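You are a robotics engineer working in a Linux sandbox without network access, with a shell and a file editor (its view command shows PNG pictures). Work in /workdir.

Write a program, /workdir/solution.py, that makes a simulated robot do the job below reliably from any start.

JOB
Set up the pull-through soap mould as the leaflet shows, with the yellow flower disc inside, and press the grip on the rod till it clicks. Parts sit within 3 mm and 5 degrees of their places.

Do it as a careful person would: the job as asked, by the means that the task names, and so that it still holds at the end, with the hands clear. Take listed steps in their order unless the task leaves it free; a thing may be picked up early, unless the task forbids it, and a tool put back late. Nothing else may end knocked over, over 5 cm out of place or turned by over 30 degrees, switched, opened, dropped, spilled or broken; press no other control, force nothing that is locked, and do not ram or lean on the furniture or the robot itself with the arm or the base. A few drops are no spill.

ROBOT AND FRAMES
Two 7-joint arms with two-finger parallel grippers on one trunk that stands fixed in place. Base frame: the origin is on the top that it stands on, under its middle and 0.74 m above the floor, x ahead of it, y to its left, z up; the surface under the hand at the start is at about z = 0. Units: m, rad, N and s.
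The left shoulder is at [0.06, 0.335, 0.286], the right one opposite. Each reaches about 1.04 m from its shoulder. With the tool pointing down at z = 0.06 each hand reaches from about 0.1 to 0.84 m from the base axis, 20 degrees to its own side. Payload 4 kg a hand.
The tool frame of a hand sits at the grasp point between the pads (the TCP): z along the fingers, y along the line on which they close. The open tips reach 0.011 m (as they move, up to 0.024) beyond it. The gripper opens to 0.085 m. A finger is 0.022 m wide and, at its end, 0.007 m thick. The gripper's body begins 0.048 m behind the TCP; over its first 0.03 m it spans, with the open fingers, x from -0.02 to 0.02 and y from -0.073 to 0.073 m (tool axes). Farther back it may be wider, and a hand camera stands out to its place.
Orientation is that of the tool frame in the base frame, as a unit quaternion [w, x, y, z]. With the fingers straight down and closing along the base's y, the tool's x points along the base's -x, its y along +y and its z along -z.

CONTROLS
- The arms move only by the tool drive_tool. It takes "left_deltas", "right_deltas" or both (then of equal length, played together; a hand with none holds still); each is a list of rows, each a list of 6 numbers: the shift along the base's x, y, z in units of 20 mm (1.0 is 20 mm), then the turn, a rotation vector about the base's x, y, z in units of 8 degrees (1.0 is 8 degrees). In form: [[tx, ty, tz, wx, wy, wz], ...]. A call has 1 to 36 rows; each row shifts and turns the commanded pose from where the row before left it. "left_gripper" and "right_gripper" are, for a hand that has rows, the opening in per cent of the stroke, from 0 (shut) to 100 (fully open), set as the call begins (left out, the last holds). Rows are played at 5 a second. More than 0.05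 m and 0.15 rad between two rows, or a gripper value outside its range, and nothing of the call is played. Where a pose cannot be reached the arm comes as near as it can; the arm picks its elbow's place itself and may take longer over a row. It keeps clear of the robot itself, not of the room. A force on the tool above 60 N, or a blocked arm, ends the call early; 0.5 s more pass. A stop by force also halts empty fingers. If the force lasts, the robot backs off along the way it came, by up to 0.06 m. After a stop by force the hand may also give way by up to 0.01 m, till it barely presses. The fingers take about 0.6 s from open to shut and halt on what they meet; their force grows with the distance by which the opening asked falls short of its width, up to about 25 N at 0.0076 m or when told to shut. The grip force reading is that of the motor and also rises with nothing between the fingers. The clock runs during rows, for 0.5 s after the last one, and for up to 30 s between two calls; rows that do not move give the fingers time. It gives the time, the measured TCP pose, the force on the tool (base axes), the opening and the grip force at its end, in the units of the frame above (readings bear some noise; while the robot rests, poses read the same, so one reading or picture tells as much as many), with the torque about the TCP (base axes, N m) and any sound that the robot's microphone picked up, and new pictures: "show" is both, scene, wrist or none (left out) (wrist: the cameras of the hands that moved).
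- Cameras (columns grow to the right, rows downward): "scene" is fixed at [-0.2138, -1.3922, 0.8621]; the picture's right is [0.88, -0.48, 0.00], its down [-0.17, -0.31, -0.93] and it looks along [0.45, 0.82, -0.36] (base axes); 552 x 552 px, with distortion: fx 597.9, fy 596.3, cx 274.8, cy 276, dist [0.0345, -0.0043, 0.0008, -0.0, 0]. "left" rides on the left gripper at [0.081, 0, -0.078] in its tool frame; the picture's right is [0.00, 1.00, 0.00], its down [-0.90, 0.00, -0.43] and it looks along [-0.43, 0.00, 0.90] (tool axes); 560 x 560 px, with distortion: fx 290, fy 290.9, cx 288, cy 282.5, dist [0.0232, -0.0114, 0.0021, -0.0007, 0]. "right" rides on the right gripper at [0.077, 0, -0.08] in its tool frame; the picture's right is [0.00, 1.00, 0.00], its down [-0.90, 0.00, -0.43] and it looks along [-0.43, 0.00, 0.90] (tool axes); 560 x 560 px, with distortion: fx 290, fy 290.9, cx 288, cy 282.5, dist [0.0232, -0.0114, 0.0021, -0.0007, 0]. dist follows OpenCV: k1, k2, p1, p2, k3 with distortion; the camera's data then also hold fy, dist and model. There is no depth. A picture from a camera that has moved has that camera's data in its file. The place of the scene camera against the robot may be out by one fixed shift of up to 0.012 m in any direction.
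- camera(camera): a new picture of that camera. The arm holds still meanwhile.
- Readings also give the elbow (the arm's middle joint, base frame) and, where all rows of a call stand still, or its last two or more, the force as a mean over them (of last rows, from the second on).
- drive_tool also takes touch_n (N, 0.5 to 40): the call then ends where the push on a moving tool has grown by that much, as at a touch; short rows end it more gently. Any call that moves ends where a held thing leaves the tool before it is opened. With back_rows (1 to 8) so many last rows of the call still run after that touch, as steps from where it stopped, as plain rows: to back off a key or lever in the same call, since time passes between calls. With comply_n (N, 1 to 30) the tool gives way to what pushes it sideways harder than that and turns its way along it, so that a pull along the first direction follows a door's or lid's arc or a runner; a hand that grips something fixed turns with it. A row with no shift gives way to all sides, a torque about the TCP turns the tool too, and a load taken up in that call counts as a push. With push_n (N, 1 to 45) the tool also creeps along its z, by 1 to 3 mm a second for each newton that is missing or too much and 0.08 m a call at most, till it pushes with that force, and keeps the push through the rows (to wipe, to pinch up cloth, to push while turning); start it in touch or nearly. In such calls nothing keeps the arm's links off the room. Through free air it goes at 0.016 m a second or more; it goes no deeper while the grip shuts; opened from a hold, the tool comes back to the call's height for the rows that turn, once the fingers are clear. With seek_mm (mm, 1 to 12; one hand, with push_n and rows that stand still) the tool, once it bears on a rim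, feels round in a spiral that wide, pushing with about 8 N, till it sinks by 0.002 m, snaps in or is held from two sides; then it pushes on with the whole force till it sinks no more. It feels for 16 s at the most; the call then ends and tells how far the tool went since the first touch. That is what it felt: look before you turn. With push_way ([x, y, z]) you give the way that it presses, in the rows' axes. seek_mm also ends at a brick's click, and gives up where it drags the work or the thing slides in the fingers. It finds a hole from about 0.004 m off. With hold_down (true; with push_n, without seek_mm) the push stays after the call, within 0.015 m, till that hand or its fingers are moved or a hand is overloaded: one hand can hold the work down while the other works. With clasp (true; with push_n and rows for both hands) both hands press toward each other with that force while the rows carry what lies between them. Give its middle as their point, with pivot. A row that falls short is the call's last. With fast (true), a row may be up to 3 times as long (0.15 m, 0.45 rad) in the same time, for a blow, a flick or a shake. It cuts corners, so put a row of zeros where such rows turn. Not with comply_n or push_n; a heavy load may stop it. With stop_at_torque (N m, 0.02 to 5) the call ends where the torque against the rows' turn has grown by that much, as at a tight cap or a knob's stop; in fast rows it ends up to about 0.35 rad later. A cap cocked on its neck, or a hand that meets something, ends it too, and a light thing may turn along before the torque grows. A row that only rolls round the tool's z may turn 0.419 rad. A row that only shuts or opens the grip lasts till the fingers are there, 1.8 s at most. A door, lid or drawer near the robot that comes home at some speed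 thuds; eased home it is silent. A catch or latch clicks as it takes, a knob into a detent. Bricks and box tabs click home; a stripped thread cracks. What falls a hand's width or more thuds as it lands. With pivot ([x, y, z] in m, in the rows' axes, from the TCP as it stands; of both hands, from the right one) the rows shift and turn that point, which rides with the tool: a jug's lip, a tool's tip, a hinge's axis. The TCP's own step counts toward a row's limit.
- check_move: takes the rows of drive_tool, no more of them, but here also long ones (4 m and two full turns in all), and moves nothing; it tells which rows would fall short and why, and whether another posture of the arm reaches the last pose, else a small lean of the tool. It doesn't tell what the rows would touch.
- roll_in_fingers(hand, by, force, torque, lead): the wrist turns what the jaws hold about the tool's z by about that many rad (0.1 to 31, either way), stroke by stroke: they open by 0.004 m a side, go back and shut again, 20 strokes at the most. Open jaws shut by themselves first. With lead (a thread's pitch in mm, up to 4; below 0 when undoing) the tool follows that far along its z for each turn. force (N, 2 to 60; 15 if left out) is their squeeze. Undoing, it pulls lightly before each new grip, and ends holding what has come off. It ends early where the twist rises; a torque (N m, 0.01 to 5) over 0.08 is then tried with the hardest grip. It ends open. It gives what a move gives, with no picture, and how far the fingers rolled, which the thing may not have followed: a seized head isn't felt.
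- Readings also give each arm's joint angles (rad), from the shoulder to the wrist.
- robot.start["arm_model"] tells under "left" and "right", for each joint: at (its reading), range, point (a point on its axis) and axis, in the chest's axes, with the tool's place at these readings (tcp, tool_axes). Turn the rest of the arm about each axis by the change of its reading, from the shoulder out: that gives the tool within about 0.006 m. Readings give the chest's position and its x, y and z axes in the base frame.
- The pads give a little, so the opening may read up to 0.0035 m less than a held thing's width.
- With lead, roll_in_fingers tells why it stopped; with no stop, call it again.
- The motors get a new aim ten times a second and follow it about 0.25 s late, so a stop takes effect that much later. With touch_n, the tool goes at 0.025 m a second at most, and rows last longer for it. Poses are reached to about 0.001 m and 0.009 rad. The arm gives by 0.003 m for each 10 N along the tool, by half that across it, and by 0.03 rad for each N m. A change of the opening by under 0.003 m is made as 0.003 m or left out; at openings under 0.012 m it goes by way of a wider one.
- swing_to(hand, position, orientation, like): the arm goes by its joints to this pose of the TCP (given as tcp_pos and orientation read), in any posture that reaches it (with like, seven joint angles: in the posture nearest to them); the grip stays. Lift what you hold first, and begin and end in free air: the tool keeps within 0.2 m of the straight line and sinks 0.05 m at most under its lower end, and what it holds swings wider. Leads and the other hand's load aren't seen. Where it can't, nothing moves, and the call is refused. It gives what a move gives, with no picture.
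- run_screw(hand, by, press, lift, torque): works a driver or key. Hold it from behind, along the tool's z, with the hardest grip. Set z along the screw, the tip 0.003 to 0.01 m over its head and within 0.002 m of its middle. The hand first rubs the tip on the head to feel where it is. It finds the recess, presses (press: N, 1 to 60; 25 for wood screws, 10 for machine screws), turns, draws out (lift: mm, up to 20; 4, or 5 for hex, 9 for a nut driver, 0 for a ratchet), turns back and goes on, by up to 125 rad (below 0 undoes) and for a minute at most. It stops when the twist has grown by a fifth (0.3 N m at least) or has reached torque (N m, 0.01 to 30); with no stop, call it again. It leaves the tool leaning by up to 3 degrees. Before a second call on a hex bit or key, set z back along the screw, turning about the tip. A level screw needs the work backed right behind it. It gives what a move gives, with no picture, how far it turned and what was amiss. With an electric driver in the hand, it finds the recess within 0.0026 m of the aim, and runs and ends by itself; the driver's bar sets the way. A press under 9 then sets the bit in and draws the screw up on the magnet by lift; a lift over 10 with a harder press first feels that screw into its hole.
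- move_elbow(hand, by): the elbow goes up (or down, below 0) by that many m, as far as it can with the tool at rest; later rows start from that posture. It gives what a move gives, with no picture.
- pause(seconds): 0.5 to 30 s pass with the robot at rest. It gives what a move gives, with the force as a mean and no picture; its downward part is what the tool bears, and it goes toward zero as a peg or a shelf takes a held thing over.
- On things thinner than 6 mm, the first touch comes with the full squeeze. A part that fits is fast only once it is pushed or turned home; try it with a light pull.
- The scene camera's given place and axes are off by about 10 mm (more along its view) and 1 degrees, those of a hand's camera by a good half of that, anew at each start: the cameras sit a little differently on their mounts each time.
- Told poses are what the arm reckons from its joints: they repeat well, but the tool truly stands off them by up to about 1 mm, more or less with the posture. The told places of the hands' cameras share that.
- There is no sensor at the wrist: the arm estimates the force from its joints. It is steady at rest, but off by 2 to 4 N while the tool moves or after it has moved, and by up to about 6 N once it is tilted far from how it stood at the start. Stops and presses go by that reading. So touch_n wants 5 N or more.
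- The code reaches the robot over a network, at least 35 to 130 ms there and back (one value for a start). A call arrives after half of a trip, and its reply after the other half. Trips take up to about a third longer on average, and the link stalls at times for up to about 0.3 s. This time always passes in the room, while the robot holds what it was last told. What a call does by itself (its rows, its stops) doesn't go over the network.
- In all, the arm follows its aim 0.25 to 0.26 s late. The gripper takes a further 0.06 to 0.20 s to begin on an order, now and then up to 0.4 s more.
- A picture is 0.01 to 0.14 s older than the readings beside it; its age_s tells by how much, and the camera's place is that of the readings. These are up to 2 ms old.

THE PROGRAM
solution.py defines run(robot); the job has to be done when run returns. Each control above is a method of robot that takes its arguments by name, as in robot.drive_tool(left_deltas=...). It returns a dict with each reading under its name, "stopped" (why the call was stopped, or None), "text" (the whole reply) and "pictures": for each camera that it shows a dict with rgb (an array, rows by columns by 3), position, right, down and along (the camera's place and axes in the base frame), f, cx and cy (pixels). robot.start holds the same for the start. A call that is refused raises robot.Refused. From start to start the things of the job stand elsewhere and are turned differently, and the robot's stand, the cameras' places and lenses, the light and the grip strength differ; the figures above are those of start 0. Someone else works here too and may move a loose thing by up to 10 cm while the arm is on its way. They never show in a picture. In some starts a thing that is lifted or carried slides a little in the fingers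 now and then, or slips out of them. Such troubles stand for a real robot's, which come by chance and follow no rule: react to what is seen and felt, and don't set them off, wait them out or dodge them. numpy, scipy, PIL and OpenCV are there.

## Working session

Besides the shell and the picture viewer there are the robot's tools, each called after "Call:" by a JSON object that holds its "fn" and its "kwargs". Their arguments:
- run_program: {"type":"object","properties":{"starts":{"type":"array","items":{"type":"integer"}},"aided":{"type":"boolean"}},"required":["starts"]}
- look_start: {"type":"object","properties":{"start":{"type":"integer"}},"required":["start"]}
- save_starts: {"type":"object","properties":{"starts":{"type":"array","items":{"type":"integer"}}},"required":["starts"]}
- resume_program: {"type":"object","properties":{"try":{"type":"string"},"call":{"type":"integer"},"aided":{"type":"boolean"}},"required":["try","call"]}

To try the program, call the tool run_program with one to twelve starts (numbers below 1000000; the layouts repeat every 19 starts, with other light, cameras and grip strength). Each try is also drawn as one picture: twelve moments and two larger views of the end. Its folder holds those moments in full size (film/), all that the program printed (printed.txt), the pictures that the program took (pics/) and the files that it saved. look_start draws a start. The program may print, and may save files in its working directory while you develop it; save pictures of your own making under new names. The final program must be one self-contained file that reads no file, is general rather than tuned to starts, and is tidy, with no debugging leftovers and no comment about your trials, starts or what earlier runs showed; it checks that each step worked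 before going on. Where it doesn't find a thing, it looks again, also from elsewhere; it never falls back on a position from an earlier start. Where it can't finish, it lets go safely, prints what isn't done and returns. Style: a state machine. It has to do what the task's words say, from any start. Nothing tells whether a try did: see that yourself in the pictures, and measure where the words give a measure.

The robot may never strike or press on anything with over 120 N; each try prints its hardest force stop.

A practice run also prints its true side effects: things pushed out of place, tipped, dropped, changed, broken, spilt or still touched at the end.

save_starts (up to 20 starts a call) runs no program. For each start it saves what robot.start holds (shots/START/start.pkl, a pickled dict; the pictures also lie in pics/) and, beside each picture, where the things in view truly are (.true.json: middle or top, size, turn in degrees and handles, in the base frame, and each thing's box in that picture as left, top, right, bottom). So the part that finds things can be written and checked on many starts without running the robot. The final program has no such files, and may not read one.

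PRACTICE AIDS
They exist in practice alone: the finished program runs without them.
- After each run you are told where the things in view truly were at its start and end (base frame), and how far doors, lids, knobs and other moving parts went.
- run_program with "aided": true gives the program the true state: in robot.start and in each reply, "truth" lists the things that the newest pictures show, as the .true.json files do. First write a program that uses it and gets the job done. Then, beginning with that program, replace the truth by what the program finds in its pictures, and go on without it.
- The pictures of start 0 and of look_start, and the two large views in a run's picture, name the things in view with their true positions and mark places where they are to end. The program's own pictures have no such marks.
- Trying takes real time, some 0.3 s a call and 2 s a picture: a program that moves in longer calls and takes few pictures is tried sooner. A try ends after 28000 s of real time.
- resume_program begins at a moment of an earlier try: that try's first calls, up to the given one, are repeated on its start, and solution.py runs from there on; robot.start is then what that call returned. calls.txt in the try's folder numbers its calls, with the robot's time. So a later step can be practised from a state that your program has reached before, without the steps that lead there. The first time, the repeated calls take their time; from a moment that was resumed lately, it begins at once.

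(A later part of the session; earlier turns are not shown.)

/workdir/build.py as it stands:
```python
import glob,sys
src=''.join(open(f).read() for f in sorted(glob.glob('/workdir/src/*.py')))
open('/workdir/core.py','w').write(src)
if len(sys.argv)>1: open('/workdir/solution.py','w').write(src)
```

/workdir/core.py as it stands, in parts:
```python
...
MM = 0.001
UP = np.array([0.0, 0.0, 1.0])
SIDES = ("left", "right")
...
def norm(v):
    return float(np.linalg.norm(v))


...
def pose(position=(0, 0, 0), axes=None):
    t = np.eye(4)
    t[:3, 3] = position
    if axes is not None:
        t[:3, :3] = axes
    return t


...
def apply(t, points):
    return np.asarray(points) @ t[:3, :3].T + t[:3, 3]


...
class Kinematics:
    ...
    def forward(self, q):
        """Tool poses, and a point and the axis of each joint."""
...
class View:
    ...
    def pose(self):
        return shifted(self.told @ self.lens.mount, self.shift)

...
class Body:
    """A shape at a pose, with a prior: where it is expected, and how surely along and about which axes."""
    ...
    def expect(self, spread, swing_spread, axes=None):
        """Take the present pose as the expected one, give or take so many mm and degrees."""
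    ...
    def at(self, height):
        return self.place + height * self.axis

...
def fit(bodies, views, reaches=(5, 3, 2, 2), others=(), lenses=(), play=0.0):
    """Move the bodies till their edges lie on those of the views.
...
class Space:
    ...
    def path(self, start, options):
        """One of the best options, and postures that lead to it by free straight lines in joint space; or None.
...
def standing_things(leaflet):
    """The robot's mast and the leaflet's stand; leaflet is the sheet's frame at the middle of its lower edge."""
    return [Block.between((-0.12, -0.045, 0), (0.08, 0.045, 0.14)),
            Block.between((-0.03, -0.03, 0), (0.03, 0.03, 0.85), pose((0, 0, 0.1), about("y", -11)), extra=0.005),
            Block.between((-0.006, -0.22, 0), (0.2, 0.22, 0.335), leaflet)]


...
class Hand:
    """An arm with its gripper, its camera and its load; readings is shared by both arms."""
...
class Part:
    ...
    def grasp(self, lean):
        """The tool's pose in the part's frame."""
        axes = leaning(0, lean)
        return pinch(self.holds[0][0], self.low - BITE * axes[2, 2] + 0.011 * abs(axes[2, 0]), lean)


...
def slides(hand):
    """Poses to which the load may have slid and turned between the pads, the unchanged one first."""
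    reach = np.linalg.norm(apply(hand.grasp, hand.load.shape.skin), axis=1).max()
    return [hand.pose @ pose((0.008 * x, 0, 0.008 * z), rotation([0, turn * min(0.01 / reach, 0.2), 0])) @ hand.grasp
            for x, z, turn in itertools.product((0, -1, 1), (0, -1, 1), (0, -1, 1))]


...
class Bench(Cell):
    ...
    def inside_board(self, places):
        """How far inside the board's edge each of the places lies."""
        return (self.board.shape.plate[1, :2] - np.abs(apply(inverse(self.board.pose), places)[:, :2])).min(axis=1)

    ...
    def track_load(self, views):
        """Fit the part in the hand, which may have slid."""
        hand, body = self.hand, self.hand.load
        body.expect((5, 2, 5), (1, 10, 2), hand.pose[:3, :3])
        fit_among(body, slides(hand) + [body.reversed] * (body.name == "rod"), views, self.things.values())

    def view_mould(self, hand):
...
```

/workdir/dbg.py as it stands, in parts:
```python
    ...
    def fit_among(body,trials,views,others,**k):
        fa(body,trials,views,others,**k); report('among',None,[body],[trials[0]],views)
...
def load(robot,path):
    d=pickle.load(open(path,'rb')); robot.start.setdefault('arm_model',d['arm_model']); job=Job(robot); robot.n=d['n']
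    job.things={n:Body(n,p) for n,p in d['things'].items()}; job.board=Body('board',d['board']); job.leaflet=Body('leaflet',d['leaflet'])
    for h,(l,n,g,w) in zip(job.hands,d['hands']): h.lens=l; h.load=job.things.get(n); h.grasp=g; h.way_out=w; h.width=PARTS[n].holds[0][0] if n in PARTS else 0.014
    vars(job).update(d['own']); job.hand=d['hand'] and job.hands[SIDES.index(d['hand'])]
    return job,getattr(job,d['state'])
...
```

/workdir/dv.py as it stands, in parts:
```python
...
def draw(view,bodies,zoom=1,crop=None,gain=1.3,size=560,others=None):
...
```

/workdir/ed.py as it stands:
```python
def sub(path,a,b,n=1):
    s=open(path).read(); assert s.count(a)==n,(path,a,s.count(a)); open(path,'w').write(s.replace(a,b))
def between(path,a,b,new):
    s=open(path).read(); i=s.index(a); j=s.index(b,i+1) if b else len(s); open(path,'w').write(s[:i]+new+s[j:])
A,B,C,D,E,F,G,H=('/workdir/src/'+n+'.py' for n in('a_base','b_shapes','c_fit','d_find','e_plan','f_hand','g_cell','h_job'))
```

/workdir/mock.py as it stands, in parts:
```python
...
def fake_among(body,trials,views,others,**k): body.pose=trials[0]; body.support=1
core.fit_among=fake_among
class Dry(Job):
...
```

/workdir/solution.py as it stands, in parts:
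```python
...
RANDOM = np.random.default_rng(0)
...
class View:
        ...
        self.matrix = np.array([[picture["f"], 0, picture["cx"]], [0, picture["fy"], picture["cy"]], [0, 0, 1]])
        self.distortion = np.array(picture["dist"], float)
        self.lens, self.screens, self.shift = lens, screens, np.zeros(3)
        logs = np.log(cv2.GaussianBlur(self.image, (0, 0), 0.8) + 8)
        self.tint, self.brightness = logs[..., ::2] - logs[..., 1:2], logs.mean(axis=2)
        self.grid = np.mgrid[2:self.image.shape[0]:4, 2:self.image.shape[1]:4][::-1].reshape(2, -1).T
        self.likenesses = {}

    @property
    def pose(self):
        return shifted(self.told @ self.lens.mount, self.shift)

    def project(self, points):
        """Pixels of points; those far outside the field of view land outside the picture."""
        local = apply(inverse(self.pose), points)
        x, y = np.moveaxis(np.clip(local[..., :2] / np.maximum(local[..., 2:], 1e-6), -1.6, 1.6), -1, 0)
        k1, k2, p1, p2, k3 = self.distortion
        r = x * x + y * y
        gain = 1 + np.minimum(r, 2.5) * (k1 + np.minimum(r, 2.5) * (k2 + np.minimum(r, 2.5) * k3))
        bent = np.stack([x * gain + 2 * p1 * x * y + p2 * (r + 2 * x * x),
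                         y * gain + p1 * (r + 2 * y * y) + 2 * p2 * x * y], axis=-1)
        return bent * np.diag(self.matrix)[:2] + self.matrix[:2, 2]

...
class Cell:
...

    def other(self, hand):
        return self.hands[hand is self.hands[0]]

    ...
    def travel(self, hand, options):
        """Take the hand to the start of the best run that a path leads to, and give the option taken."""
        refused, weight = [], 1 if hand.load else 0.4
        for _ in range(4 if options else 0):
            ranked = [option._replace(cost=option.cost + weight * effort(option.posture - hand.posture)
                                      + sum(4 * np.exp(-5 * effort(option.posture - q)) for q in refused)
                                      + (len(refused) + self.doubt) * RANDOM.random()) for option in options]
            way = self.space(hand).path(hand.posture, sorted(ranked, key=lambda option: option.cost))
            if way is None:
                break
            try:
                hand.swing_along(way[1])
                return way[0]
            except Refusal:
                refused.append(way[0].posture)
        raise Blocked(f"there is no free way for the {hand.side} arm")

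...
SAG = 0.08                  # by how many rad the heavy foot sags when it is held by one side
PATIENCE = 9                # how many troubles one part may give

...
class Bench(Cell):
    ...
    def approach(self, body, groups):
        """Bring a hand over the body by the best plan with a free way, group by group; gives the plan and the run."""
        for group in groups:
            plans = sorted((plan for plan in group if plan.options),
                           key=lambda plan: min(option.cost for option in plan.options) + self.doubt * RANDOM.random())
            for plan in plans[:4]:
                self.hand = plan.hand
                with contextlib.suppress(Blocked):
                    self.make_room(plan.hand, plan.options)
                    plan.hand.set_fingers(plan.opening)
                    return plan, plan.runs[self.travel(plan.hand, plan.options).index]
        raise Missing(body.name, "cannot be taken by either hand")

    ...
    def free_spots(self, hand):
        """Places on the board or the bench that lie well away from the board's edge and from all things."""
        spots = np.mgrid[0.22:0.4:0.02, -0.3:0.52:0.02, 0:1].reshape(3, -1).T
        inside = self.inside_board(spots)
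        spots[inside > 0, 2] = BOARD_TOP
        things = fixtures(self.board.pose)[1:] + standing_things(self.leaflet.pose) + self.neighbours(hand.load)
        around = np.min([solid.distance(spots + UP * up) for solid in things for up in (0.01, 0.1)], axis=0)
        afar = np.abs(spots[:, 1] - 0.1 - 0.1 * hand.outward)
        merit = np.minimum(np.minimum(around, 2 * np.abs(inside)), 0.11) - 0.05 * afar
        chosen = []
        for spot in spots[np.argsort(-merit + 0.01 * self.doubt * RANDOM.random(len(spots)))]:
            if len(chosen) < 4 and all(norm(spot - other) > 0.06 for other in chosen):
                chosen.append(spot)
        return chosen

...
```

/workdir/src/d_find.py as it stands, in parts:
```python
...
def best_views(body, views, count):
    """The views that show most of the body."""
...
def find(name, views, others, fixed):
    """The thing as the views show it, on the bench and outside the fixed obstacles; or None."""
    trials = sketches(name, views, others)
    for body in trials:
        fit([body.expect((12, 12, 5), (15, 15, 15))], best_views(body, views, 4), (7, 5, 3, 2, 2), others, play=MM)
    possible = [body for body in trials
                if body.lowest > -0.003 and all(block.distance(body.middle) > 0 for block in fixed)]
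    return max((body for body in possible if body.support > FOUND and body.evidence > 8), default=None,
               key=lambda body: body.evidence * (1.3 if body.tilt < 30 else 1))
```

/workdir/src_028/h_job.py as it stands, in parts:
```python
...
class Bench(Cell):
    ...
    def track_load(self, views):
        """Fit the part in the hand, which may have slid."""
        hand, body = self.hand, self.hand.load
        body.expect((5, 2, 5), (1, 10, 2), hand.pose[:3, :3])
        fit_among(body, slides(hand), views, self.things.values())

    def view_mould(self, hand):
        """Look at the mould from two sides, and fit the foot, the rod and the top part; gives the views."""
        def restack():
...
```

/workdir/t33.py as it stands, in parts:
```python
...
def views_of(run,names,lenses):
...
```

View /tmp/v.png

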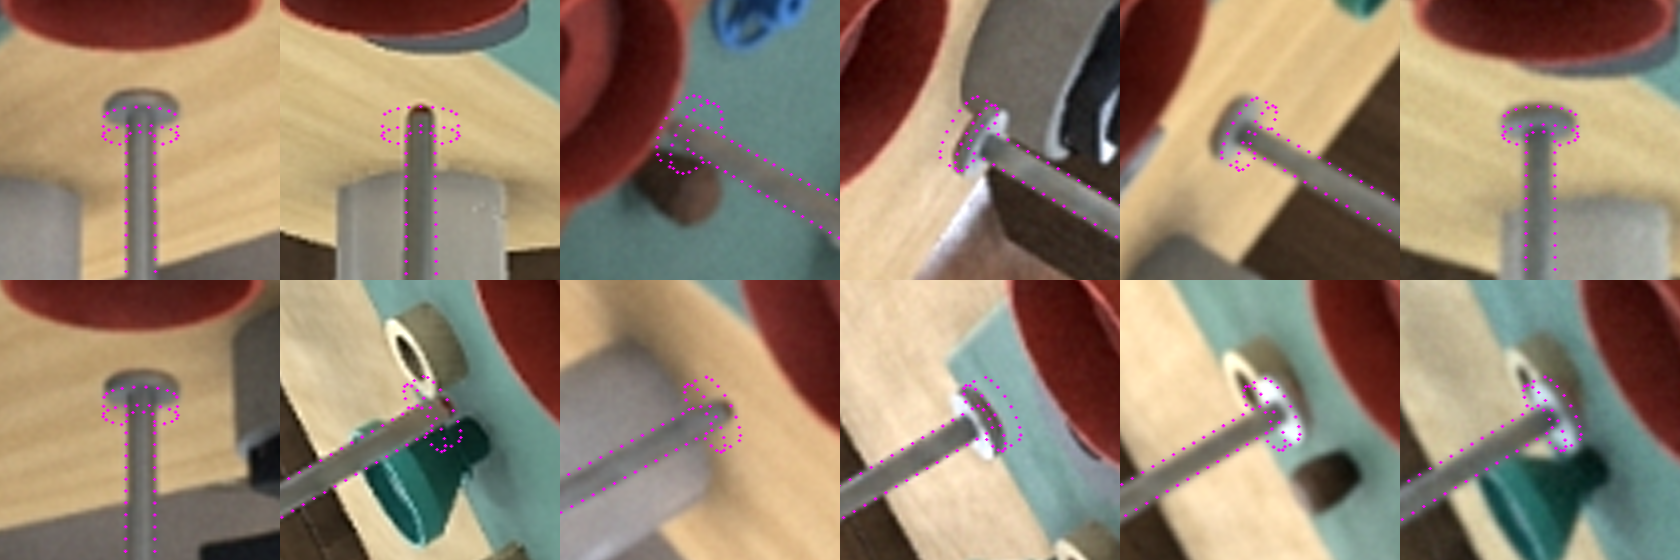

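```bash
cd /workdir && export OMP_NUM_THREADS=1 OPENBLAS_NUM_THREADS=1 && python3 - <<'EOF'
from ed import *
s=open(C).read().rstrip('\n')
s+='''


def fit_ends(rod, views, others):
    """Slide the rod along its fitted axis, either way round, to where its head and its tip show; then fit it again."""
    def merit(where):
        rival = copy.copy(rod)
        rival.pose = where
        fit([rival], views, (2,), others)
        return rival.seen * (rival.support - 0.3) - 100 * norm(apply(where, UP * rod.shape.height / 2) - rod.middle)

    trials = [end @ pose(UP * by) for end in (rod.pose, rod.reversed) for by in np.arange(-0.06, 0.061, 0.002)]
    rod.pose = rod.expected = max(trials, key=merit)
    fit([rod], views, (3, 2, 2), others, play=MM)
'''
open(C,'w').write(s)
sub(D,'''        fit([body.expect((12, 12, 5), (15, 15, 15))], best_views(body, views, 4), (7, 5, 3, 2, 2), others, play=MM)
''','''        best = best_views(body, views, 4)
        fit([body.expect((12, 12, 5), (15, 15, 15))], best, (7, 5, 3, 2, 2), others, play=MM)
        if name == "rod":
            fit_ends(body, best, others)
''',1)
sub(H,'''        fit_among(body, slides(hand) + [body.reversed] * (body.name == "rod"), views, self.things.values())
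''','''        fit_among(body, slides(hand), views, self.things.values())
        if body.name == "rod":
            fit_ends(body, views, self.things.values())
''',1)
EOF
python3 build.py; head -c 300 src/d_find.py | cat -A | head -4; cat > t41.py <<'EOF'
from t33 import *
import dbg
CASES=[('049_start134','s0230',['274_right','276_right','278_right']),('049_start134','s0335',['398_left','400_left','403_left']),('049_start134','s0390',['446_right','448_right','453_right']),
('046_start134',None,['217_right','220_right','222_right'])]
L=sorted(p[-13:-4] for p in glob.glob('/workdir/runs/047_start134/pics/*right.png') if int(p[-13:-10])>255)
CASES+=[('047_start134','s0230',L[i:i+3]) for i in range(0,min(len(L),15),3)]
def one(c):
    run,st,names=c; d=pickle.load(open('/workdir/runs/%s/%s.pkl'%((run,st) if st else ('047_start134','s0230')),'rb'))
    views=views_of(run,names,dict(zip(SIDES,(h[0] for h in d['hands'])))); things=[Body(n,p) for n,p in d['things'].items() if n!='rod']; fixed=standing_things(d['leaflet'])
    for v in views: v.screens=v.screens+fixed
    t=time.time(); b=find('rod',views,things,fixed)
    print(run,names,b and (b.place,b.at(0.186),round(b.tilt,1),round(b.support,2),b.seen),'%.0fs'%(time.time()-t),flush=True)
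    return np.hstack([draw(v,[b] if b else [],1.7,b.middle if b else None,size=380,others=things+[b]) for v in views[:2]])
import time
if __name__=='__main__':
    from multiprocessing import Pool
    R=Pool(2).map(one,CASES[:8]); cv2.imwrite('/tmp/v.png',np.hstack([np.vstack(R[:4]),np.vstack(R[4:8])]))
EOF
python3 t41.py
```

```text
$
$
# ----------------------------------------------------------------------------$
# Finding things$
049_start134 ['274_right', '276_right', '278_right'] (array([0.2229, 0.0583, 0.0348]), array([0.0815, 0.1749, 0.0034]), 99.7, np.float64(0.49), 259) 5s
049_start134 ['398_left', '400_left', '403_left'] (array([0.4328, 0.1397, 0.0114]), array([0.2798, 0.2456, 0.0126]), 89.6, np.float64(0.6), 378) 8s
049_start134 ['446_right', '448_right', '453_right'] (array([ 0.2038, -0.2211,  0.0108]), array([ 0.2574, -0.043 ,  0.0117]), 89.7, np.float64(0.47), 386) 8s
046_start134 ['217_right', '220_right', '222_right'] (array([0.3932, 0.0594, 0.0362]), array([ 0.3939, -0.1266,  0.0393]), 89.0, np.float64(0.49), 441) 6s
047_start134 ['273_right', '275_right', '282_right'] (array([0.4229, 0.0806, 0.0138]), array([ 0.3624, -0.0952,  0.0115]), 90.7, np.float64(0.44), 419) 5s
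047_start134 ['257_right', '259_right', '271_right'] (array([0.2399, 0.4632, 0.0136]), array([0.2343, 0.2922, 0.0865]), 66.9, np.float64(0.35), 174) 7s
047_start134 ['284_right', '286_right', '293_right'] (array([0.4222, 0.0807, 0.0116]), array([ 0.3628, -0.0956,  0.011 ]), 90.2, np.float64(0.45), 414) 6s
047_start134 ['295_right', '298_right', '306_right'] (array([0.4222, 0.0813, 0.0099]), array([ 0.3625, -0.0949,  0.0115]), 89.5, np.float64(0.5), 401) 6s
```

View /tmp/v.png

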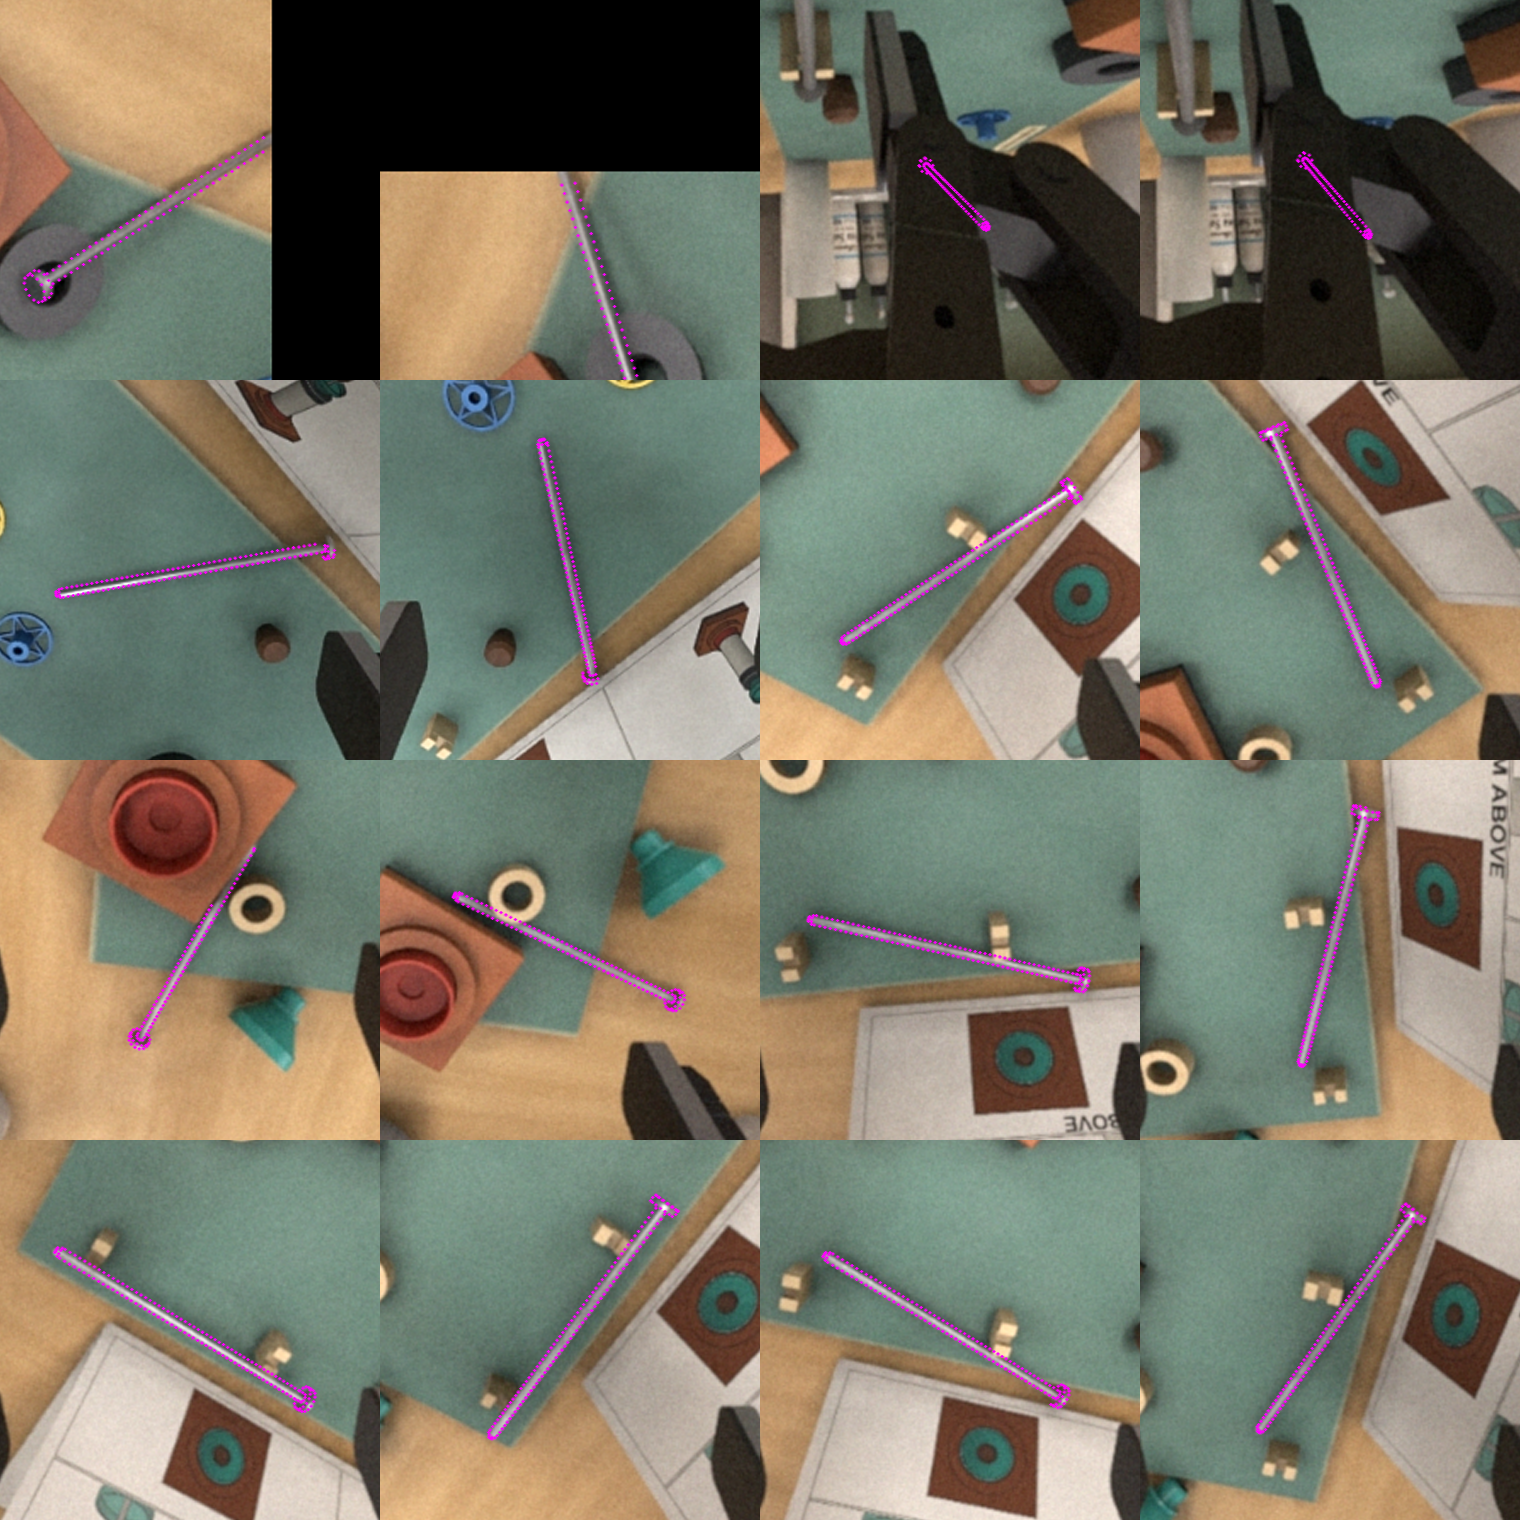

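```bash
cd /workdir && export OMP_NUM_THREADS=1 OPENBLAS_NUM_THREADS=1 && python3 - <<'EOF'
from t41 import *
run,st,names=CASES[1]; d=pickle.load(open('/workdir/runs/%s/%s.pkl'%(run,st),'rb'))
views=views_of(run,names,dict(zip(SIDES,(h[0] for h in d['hands']))))
r=pickle.load(open('/workdir/runs/049_start134/s0353.pkl','rb'))['things']['rod']; print(r[:3,3],apply(r,UP*0.186))
rows=[np.hstack([draw(v,[],5,np.array(c),size=350) for v in views]) for c in ([0.4328,0.1397,0.0114],[0.2798,0.2456,0.0126])]
cv2.imwrite('/tmp/v.png',np.vstack(rows))
EOF
```

```text
[0.2892 0.2391 0.0127] [0.4421 0.1332 0.0111]
```

View /tmp/v.png

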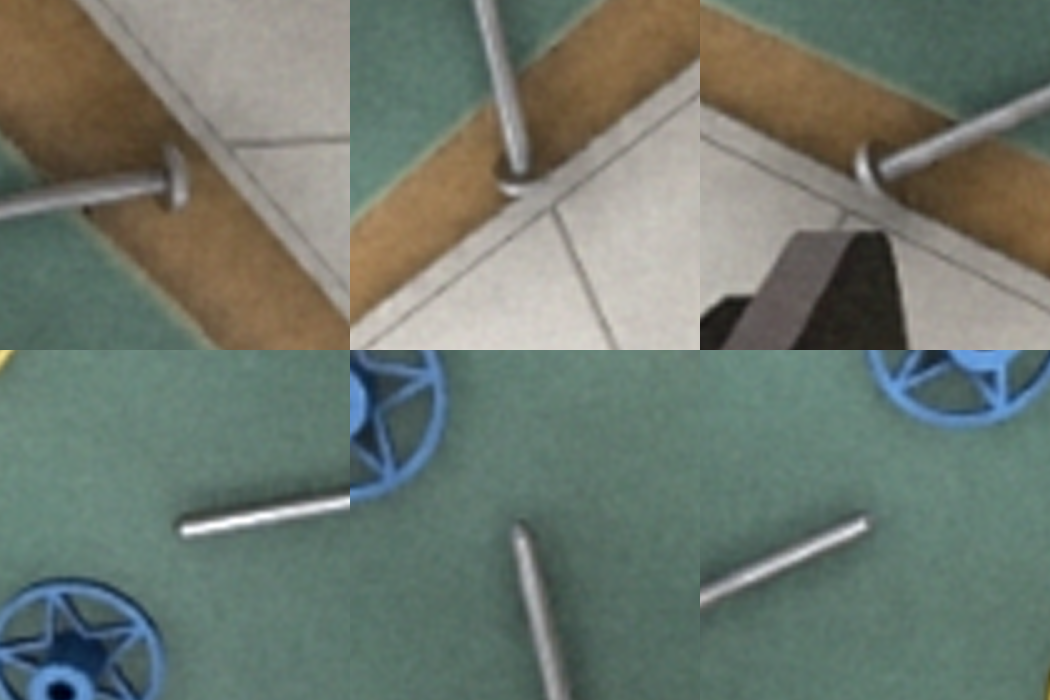

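```bash
cd /workdir && export OMP_NUM_THREADS=1 OPENBLAS_NUM_THREADS=1 && cat > t42.py <<'EOF'
from mock import *
import io
def case(L):
    out=io.StringIO(); R=[]
    with contextlib.redirect_stdout(out):
        j=Dry(L); sa=Hand.swing_along
        def swing_along(h,path):
            if h.load:
                q=np.vstack([np.linspace(a,b,15) for a,b in zip(path,path[1:])]); p=apply(h.kinematics.forward(q)[0]@h.grasp,UP*h.load.shape.height/2) if 0 else (h.kinematics.forward(q)[0]@h.grasp@pose(UP*h.load.shape.height/2))[:,:3,3]
                R.append('%s%d L%.0f/%.0f z%.0f/%.0f o%.0f'%(h.load.name,len(path)-1,100*np.linalg.norm(np.diff(p,axis=0),axis=1).sum(),100*norm(p[-1]-p[0]),100*p[:,2].max(),100*max(p[0,2],p[-1,2]),max(0,-100*j.inside_board(p).min())))
            return sa(h,path)
        Hand.swing_along=swing_along
        dr=j.robot.drive_tool
        def drive_tool(**a):
            o=dr(**a)
            if j.name=='grip' and 'grip' in j.stack: o['heard']='snap'
            return o
        j.robot.drive_tool=drive_tool
        t=time.process_time(); j.run(); Hand.swing_along=sa
    return '%2d %s  [%s] %.0fs'%(L,' | '.join(R),'; '.join(l[:50] for l in out.getvalue().split('\n') if l and not l.startswith(('   ','The mould'))),time.process_time()-t)
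if __name__=='__main__':
    from multiprocessing import Pool
    for o in Pool(2).imap(case,range(19)): print(o,flush=True)
EOF
time timeout 560 python3 t42.py
```

```text
multiprocessing.pool.RemoteTraceback: 
"""
Traceback (most recent call last):
  File "/workdir/t42.py", line 19, in case
    t=time.process_time(); j.run(); Hand.swing_along=sa
                           ~~~~~^^
  File "/workdir/core.py", line 1871, in run
    state = state()
  File "/workdir/core.py", line 2017, in aim
    self.track_load(views + [self.look(hand)])
    ~~~~~~~~~~~~~~~^^^^^^^^^^^^^^^^^^^^^^^^^^^
  File "/workdir/core.py", line 1632, in track_load
    fit_ends(body, views, self.things.values())
    ~~~~~~~~^^^^^^^^^^^^^^^^^^^^^^^^^^^^^^^^^^^
  File "/workdir/core.py", line 665, in fit_ends
    rod.pose = rod.expected = max(trials, key=merit)
                              ~~~^^^^^^^^^^^^^^^^^^^
  File "/workdir/core.py", line 661, in merit
    fit([rival], views, (2,), others)
    ~~~^^^^^^^^^^^^^^^^^^^^^^^^^^^^^^
  File "/workdir/core.py", line 604, in fit
    edges = body.edges(view, [*bodies, *others], 3 if reach <= 3 else 4.5)
  File "/workdir/core.py", line 528, in edges
    eye = view.pose[:3, 3]
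          ^^^^^^^^^
AttributeError: 'NoneType' object has no attribute 'pose'
"""

The above exception was the direct cause of the following exception:

Traceback (most recent call last):
  File "/workdir/t42.py", line 23, in <module>
    for o in Pool(2).imap(case,range(19)): print(o,flush=True)
             ~~~~~~~~~~~~^^^^^^^^^^^^^^^^
AttributeError: 'NoneType' object has no attribute 'pose'

real	0m10.124s
user	0m18.856s
sys	0m0.790s
```

```bash
cd /workdir && export OMP_NUM_THREADS=1 OPENBLAS_NUM_THREADS=1 && sed -i 's/^core.fit_among=fake_among/core.fit_among=fake_among; core.fit_ends=lambda *a: None/' mock.py && time timeout 570 python3 t42.py
```

```text
 0 cap1 L16/16 z9/9 o0 | rod2 L28/27 z18/18 o0 | disc2 L43/40 z27/26 o1 | pipe2 L37/24 z36/31 o5 | collar2 L40/22 z34/26 o3 | spout2 L27/24 z29/27 o0 | grip2 L41/28 z32/26 o0  [] 38s
 1 collar1 L8/8 z9/9 o0 | cap1 L28/27 z9/9 o0 | rod2 L22/21 z18/18 o0 | disc2 L54/38 z28/26 o0 | pipe2 L71/50 z36/31 o7 | collar2 L31/21 z29/26 o0 | spout2 L71/27 z29/27 o6 | grip2 L34/27 z29/26 o0  [] 46s
 2 cap1 L16/15 z9/9 o0 | rod2 L30/25 z22/18 o0 | disc3 L65/22 z38/26 o0 | pipe2 L54/36 z41/31 o0 | collar2 L47/29 z35/26 o0 | spout2 L30/21 z31/27 o0 | grip2 L33/26 z30/26 o0  [] 34s
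 3 cap1 L13/13 z9/9 o0 | rod2 L26/25 z18/18 o0 | disc2 L30/21 z27/26 o0 | pipe2 L58/47 z34/31 o6 | collar2 L43/31 z33/26 o0 | spout2 L37/26 z33/27 o0 | grip2 L27/22 z29/26 o0  [] 36s
 4 cap1 L13/13 z9/9 o0 | rod2 L27/25 z19/18 o0 | disc2 L34/25 z31/26 o0 | pipe4 L39/35 z31/31 o0 | collar2 L35/26 z30/26 o0 | spout3 L67/55 z15/10 o7 | spout2 L52/43 z31/27 o7 | grip2 L49/22 z39/26 o0  [tight -6 mm obstacle 1/19 at 0/60; tight -3 mm obstacle 8/32 at 0/90] 39s
 5 cap1 L16/16 z9/9 o0 | rod2 L62/25 z29/18 o6 | disc3 L40/37 z27/26 o0 | pipe2 L35/29 z31/31 o0 | collar2 L40/21 z36/26 o0 | spout2 L38/31 z30/27 o0 | grip3 L58/25 z37/26 o2  [] 41s
 6 cap1 L20/19 z9/9 o0 | rod2 L32/25 z23/18 o0 | disc3 L57/28 z29/26 o14 | pipe2 L44/31 z34/31 o0 | collar3 L33/21 z32/26 o0 | spout2 L57/30 z36/27 o0 | grip2 L29/21 z27/26 o0  [] 36s
 7 cap1 L12/12 z9/9 o0 | rod2 L34/25 z20/18 o0 | disc2 L47/23 z34/26 o8 | pipe2 L44/31 z36/31 o0 | collar3 L37/22 z30/26 o0 | spout2 L36/32 z29/27 o0 | grip2 L43/20 z30/26 o0  [] 40s
 8 cap1 L26/26 z9/9 o0 | rod2 L27/24 z20/18 o0 | disc2 L40/29 z31/26 o0 | pipe3 L60/53 z32/31 o8 | collar2 L43/30 z33/26 o0 | spout2 L31/22 z31/27 o0 | grip2 L35/25 z32/26 o0  [] 42s
 9 cap1 L23/22 z9/9 o0 | rod2 L32/28 z21/18 o0 | disc3 L34/25 z27/26 o0 | pipe2 L40/33 z33/31 o1 | collar3 L35/23 z31/26 o0 | spout2 L38/36 z28/27 o0 | grip2 L28/22 z28/26 o0  [] 34s
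10 cap1 L13/13 z9/9 o0 | rod2 L23/22 z19/18 o0 | disc2 L47/34 z31/26 o0 | pipe2 L46/34 z33/31 o0 | collar3 L33/22 z30/26 o1 | spout2 L72/26 z35/27 o0 | grip3 L32/26 z26/26 o0  [] 34s
11 cap1 L20/19 z9/9 o0 | rod2 L23/21 z18/18 o0 | disc2 L43/37 z29/26 o1 | pipe3 L35/32 z32/31 o0 | collar2 L33/22 z31/26 o0 | spout2 L30/28 z28/27 o0 | grip3 L35/20 z32/26 o0  [] 39s
12 cap1 L18/18 z9/9 o0 | rod2 L37/26 z23/18 o0 | disc2 L38/25 z32/26 o0 | pipe2 L38/27 z37/31 o0 | collar3 L40/21 z31/26 o1 | spout2 L30/28 z28/27 o0 | grip2 L25/22 z27/26 o0  [] 48s
13 cap1 L13/13 z9/9 o0 | rod2 L26/26 z18/18 o0 | disc2 L43/39 z27/26 o0 | pipe2 L43/35 z33/31 o0 | collar2 L33/21 z29/26 o0 | spout2 L40/33 z29/27 o0 | grip2 L25/21 z27/26 o0  [] 39s
14 cap1 L16/16 z9/9 o0 | rod2 L28/21 z24/18 o0 | disc2 L48/26 z36/26 o0 | pipe2 L61/32 z39/31 o0 | collar2 L40/27 z31/26 o0 | spout1 L36/31 z29/27 o0 | grip4 L39/20 z27/26 o3  [] 41s
15 cap1 L20/19 z9/9 o0 | rod2 L53/25 z22/18 o0 | disc2 L34/26 z29/26 o0 | pipe3 L51/47 z32/31 o5 | collar2 L53/23 z33/26 o0 | spout2 L37/31 z30/27 o0 | grip4 L52/20 z28/26 o0  [] 39s
16 cap1 L18/18 z9/9 o0 | rod2 L34/21 z26/18 o0 | disc2 L39/25 z30/26 o0 | pipe2 L39/32 z35/31 o0 | collar3 L55/21 z28/26 o11 | spout2 L51/30 z35/27 o0 | grip2 L50/21 z38/26 o0  [] 41s
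17 cap1 L17/17 z9/9 o0 | rod2 L27/25 z18/18 o0 | disc2 L34/28 z28/26 o0 | pipe2 L56/33 z40/31 o0 | collar2 L32/26 z27/26 o0 | spout3 L57/39 z34/27 o3 | grip2 L43/24 z36/26 o0  [] 34s
18 cap1 L18/18 z9/9 o0 | rod2 L29/27 z20/18 o0 | disc2 L38/21 z28/26 o0 | pipe3 L50/35 z41/31 o0 | collar2 L43/34 z31/26 o0 | spout2 L35/31 z30/27 o0 | grip2 L32/21 z31/26 o0  [] 40s
real	6m32.621s
user	12m0.083s
sys	0m20.523s
```

```bash
cd /workdir && export OMP_NUM_THREADS=1 OPENBLAS_NUM_THREADS=1 && python3 - <<'EOF'
from ed import *
sub(G,'''    def other(self, hand):
''','''    @property
    def chance(self):
        """How much chance goes into choices, so that a new attempt differs from the last."""
        return min(self.doubt, 4)

    def other(self, hand):
''',1)
sub(G,'(len(refused) + self.doubt) * RANDOM.random()','(len(refused) + self.chance) * RANDOM.random()',1)
sub(H,'''            plans = sorted((plan for plan in group if plan.options),
                           key=lambda plan: min(option.cost for option in plan.options) + self.doubt * RANDOM.random())
''','''            plans = sorted((plan for plan in group if plan.options),
                           key=lambda plan: min(option.cost for option in plan.options) + self.chance * RANDOM.random())
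''',1)
sub(H,'0.01 * self.doubt * RANDOM','0.01 * self.chance * RANDOM',1)
sub(H,'PATIENCE = 9                #','PATIENCE = 14               #',1)
EOF
python3 build.py 1; awk 'length>120' solution.py; python3 -m pyflakes solution.py; grep -n "doubt" solution.py | cut -c1-150
```

```text
1287:        self.doubt = 0
1292:        return min(self.doubt, 4)
1486:            for azimuth in np.array([180, 270 * hand.outward, 0]) + 35 * self.doubt:
1544:SEEN, SURE = 0.27, 0.45     # the share of a thing's edges that has to be found, and that leaves no doubt
1819:                         + np.minimum(list(parts.values()), 0.05 + 0.02 * self.doubt).sum(axis=0))
1864:    with one grasp, and doubt the troubles since the stack last grew to a new height.
1881:                self.doubt += 1
1882:                state = self.recover if self.doubt <= PATIENCE and self.board and self.leaflet else self.give_up
1994:        self.doubt += 1
1995:        return self.recover if self.doubt <= PATIENCE else self.give_up
2102:            self.height, self.doubt = len(self.stack), 0
python3.13: No module named pyflakes
```

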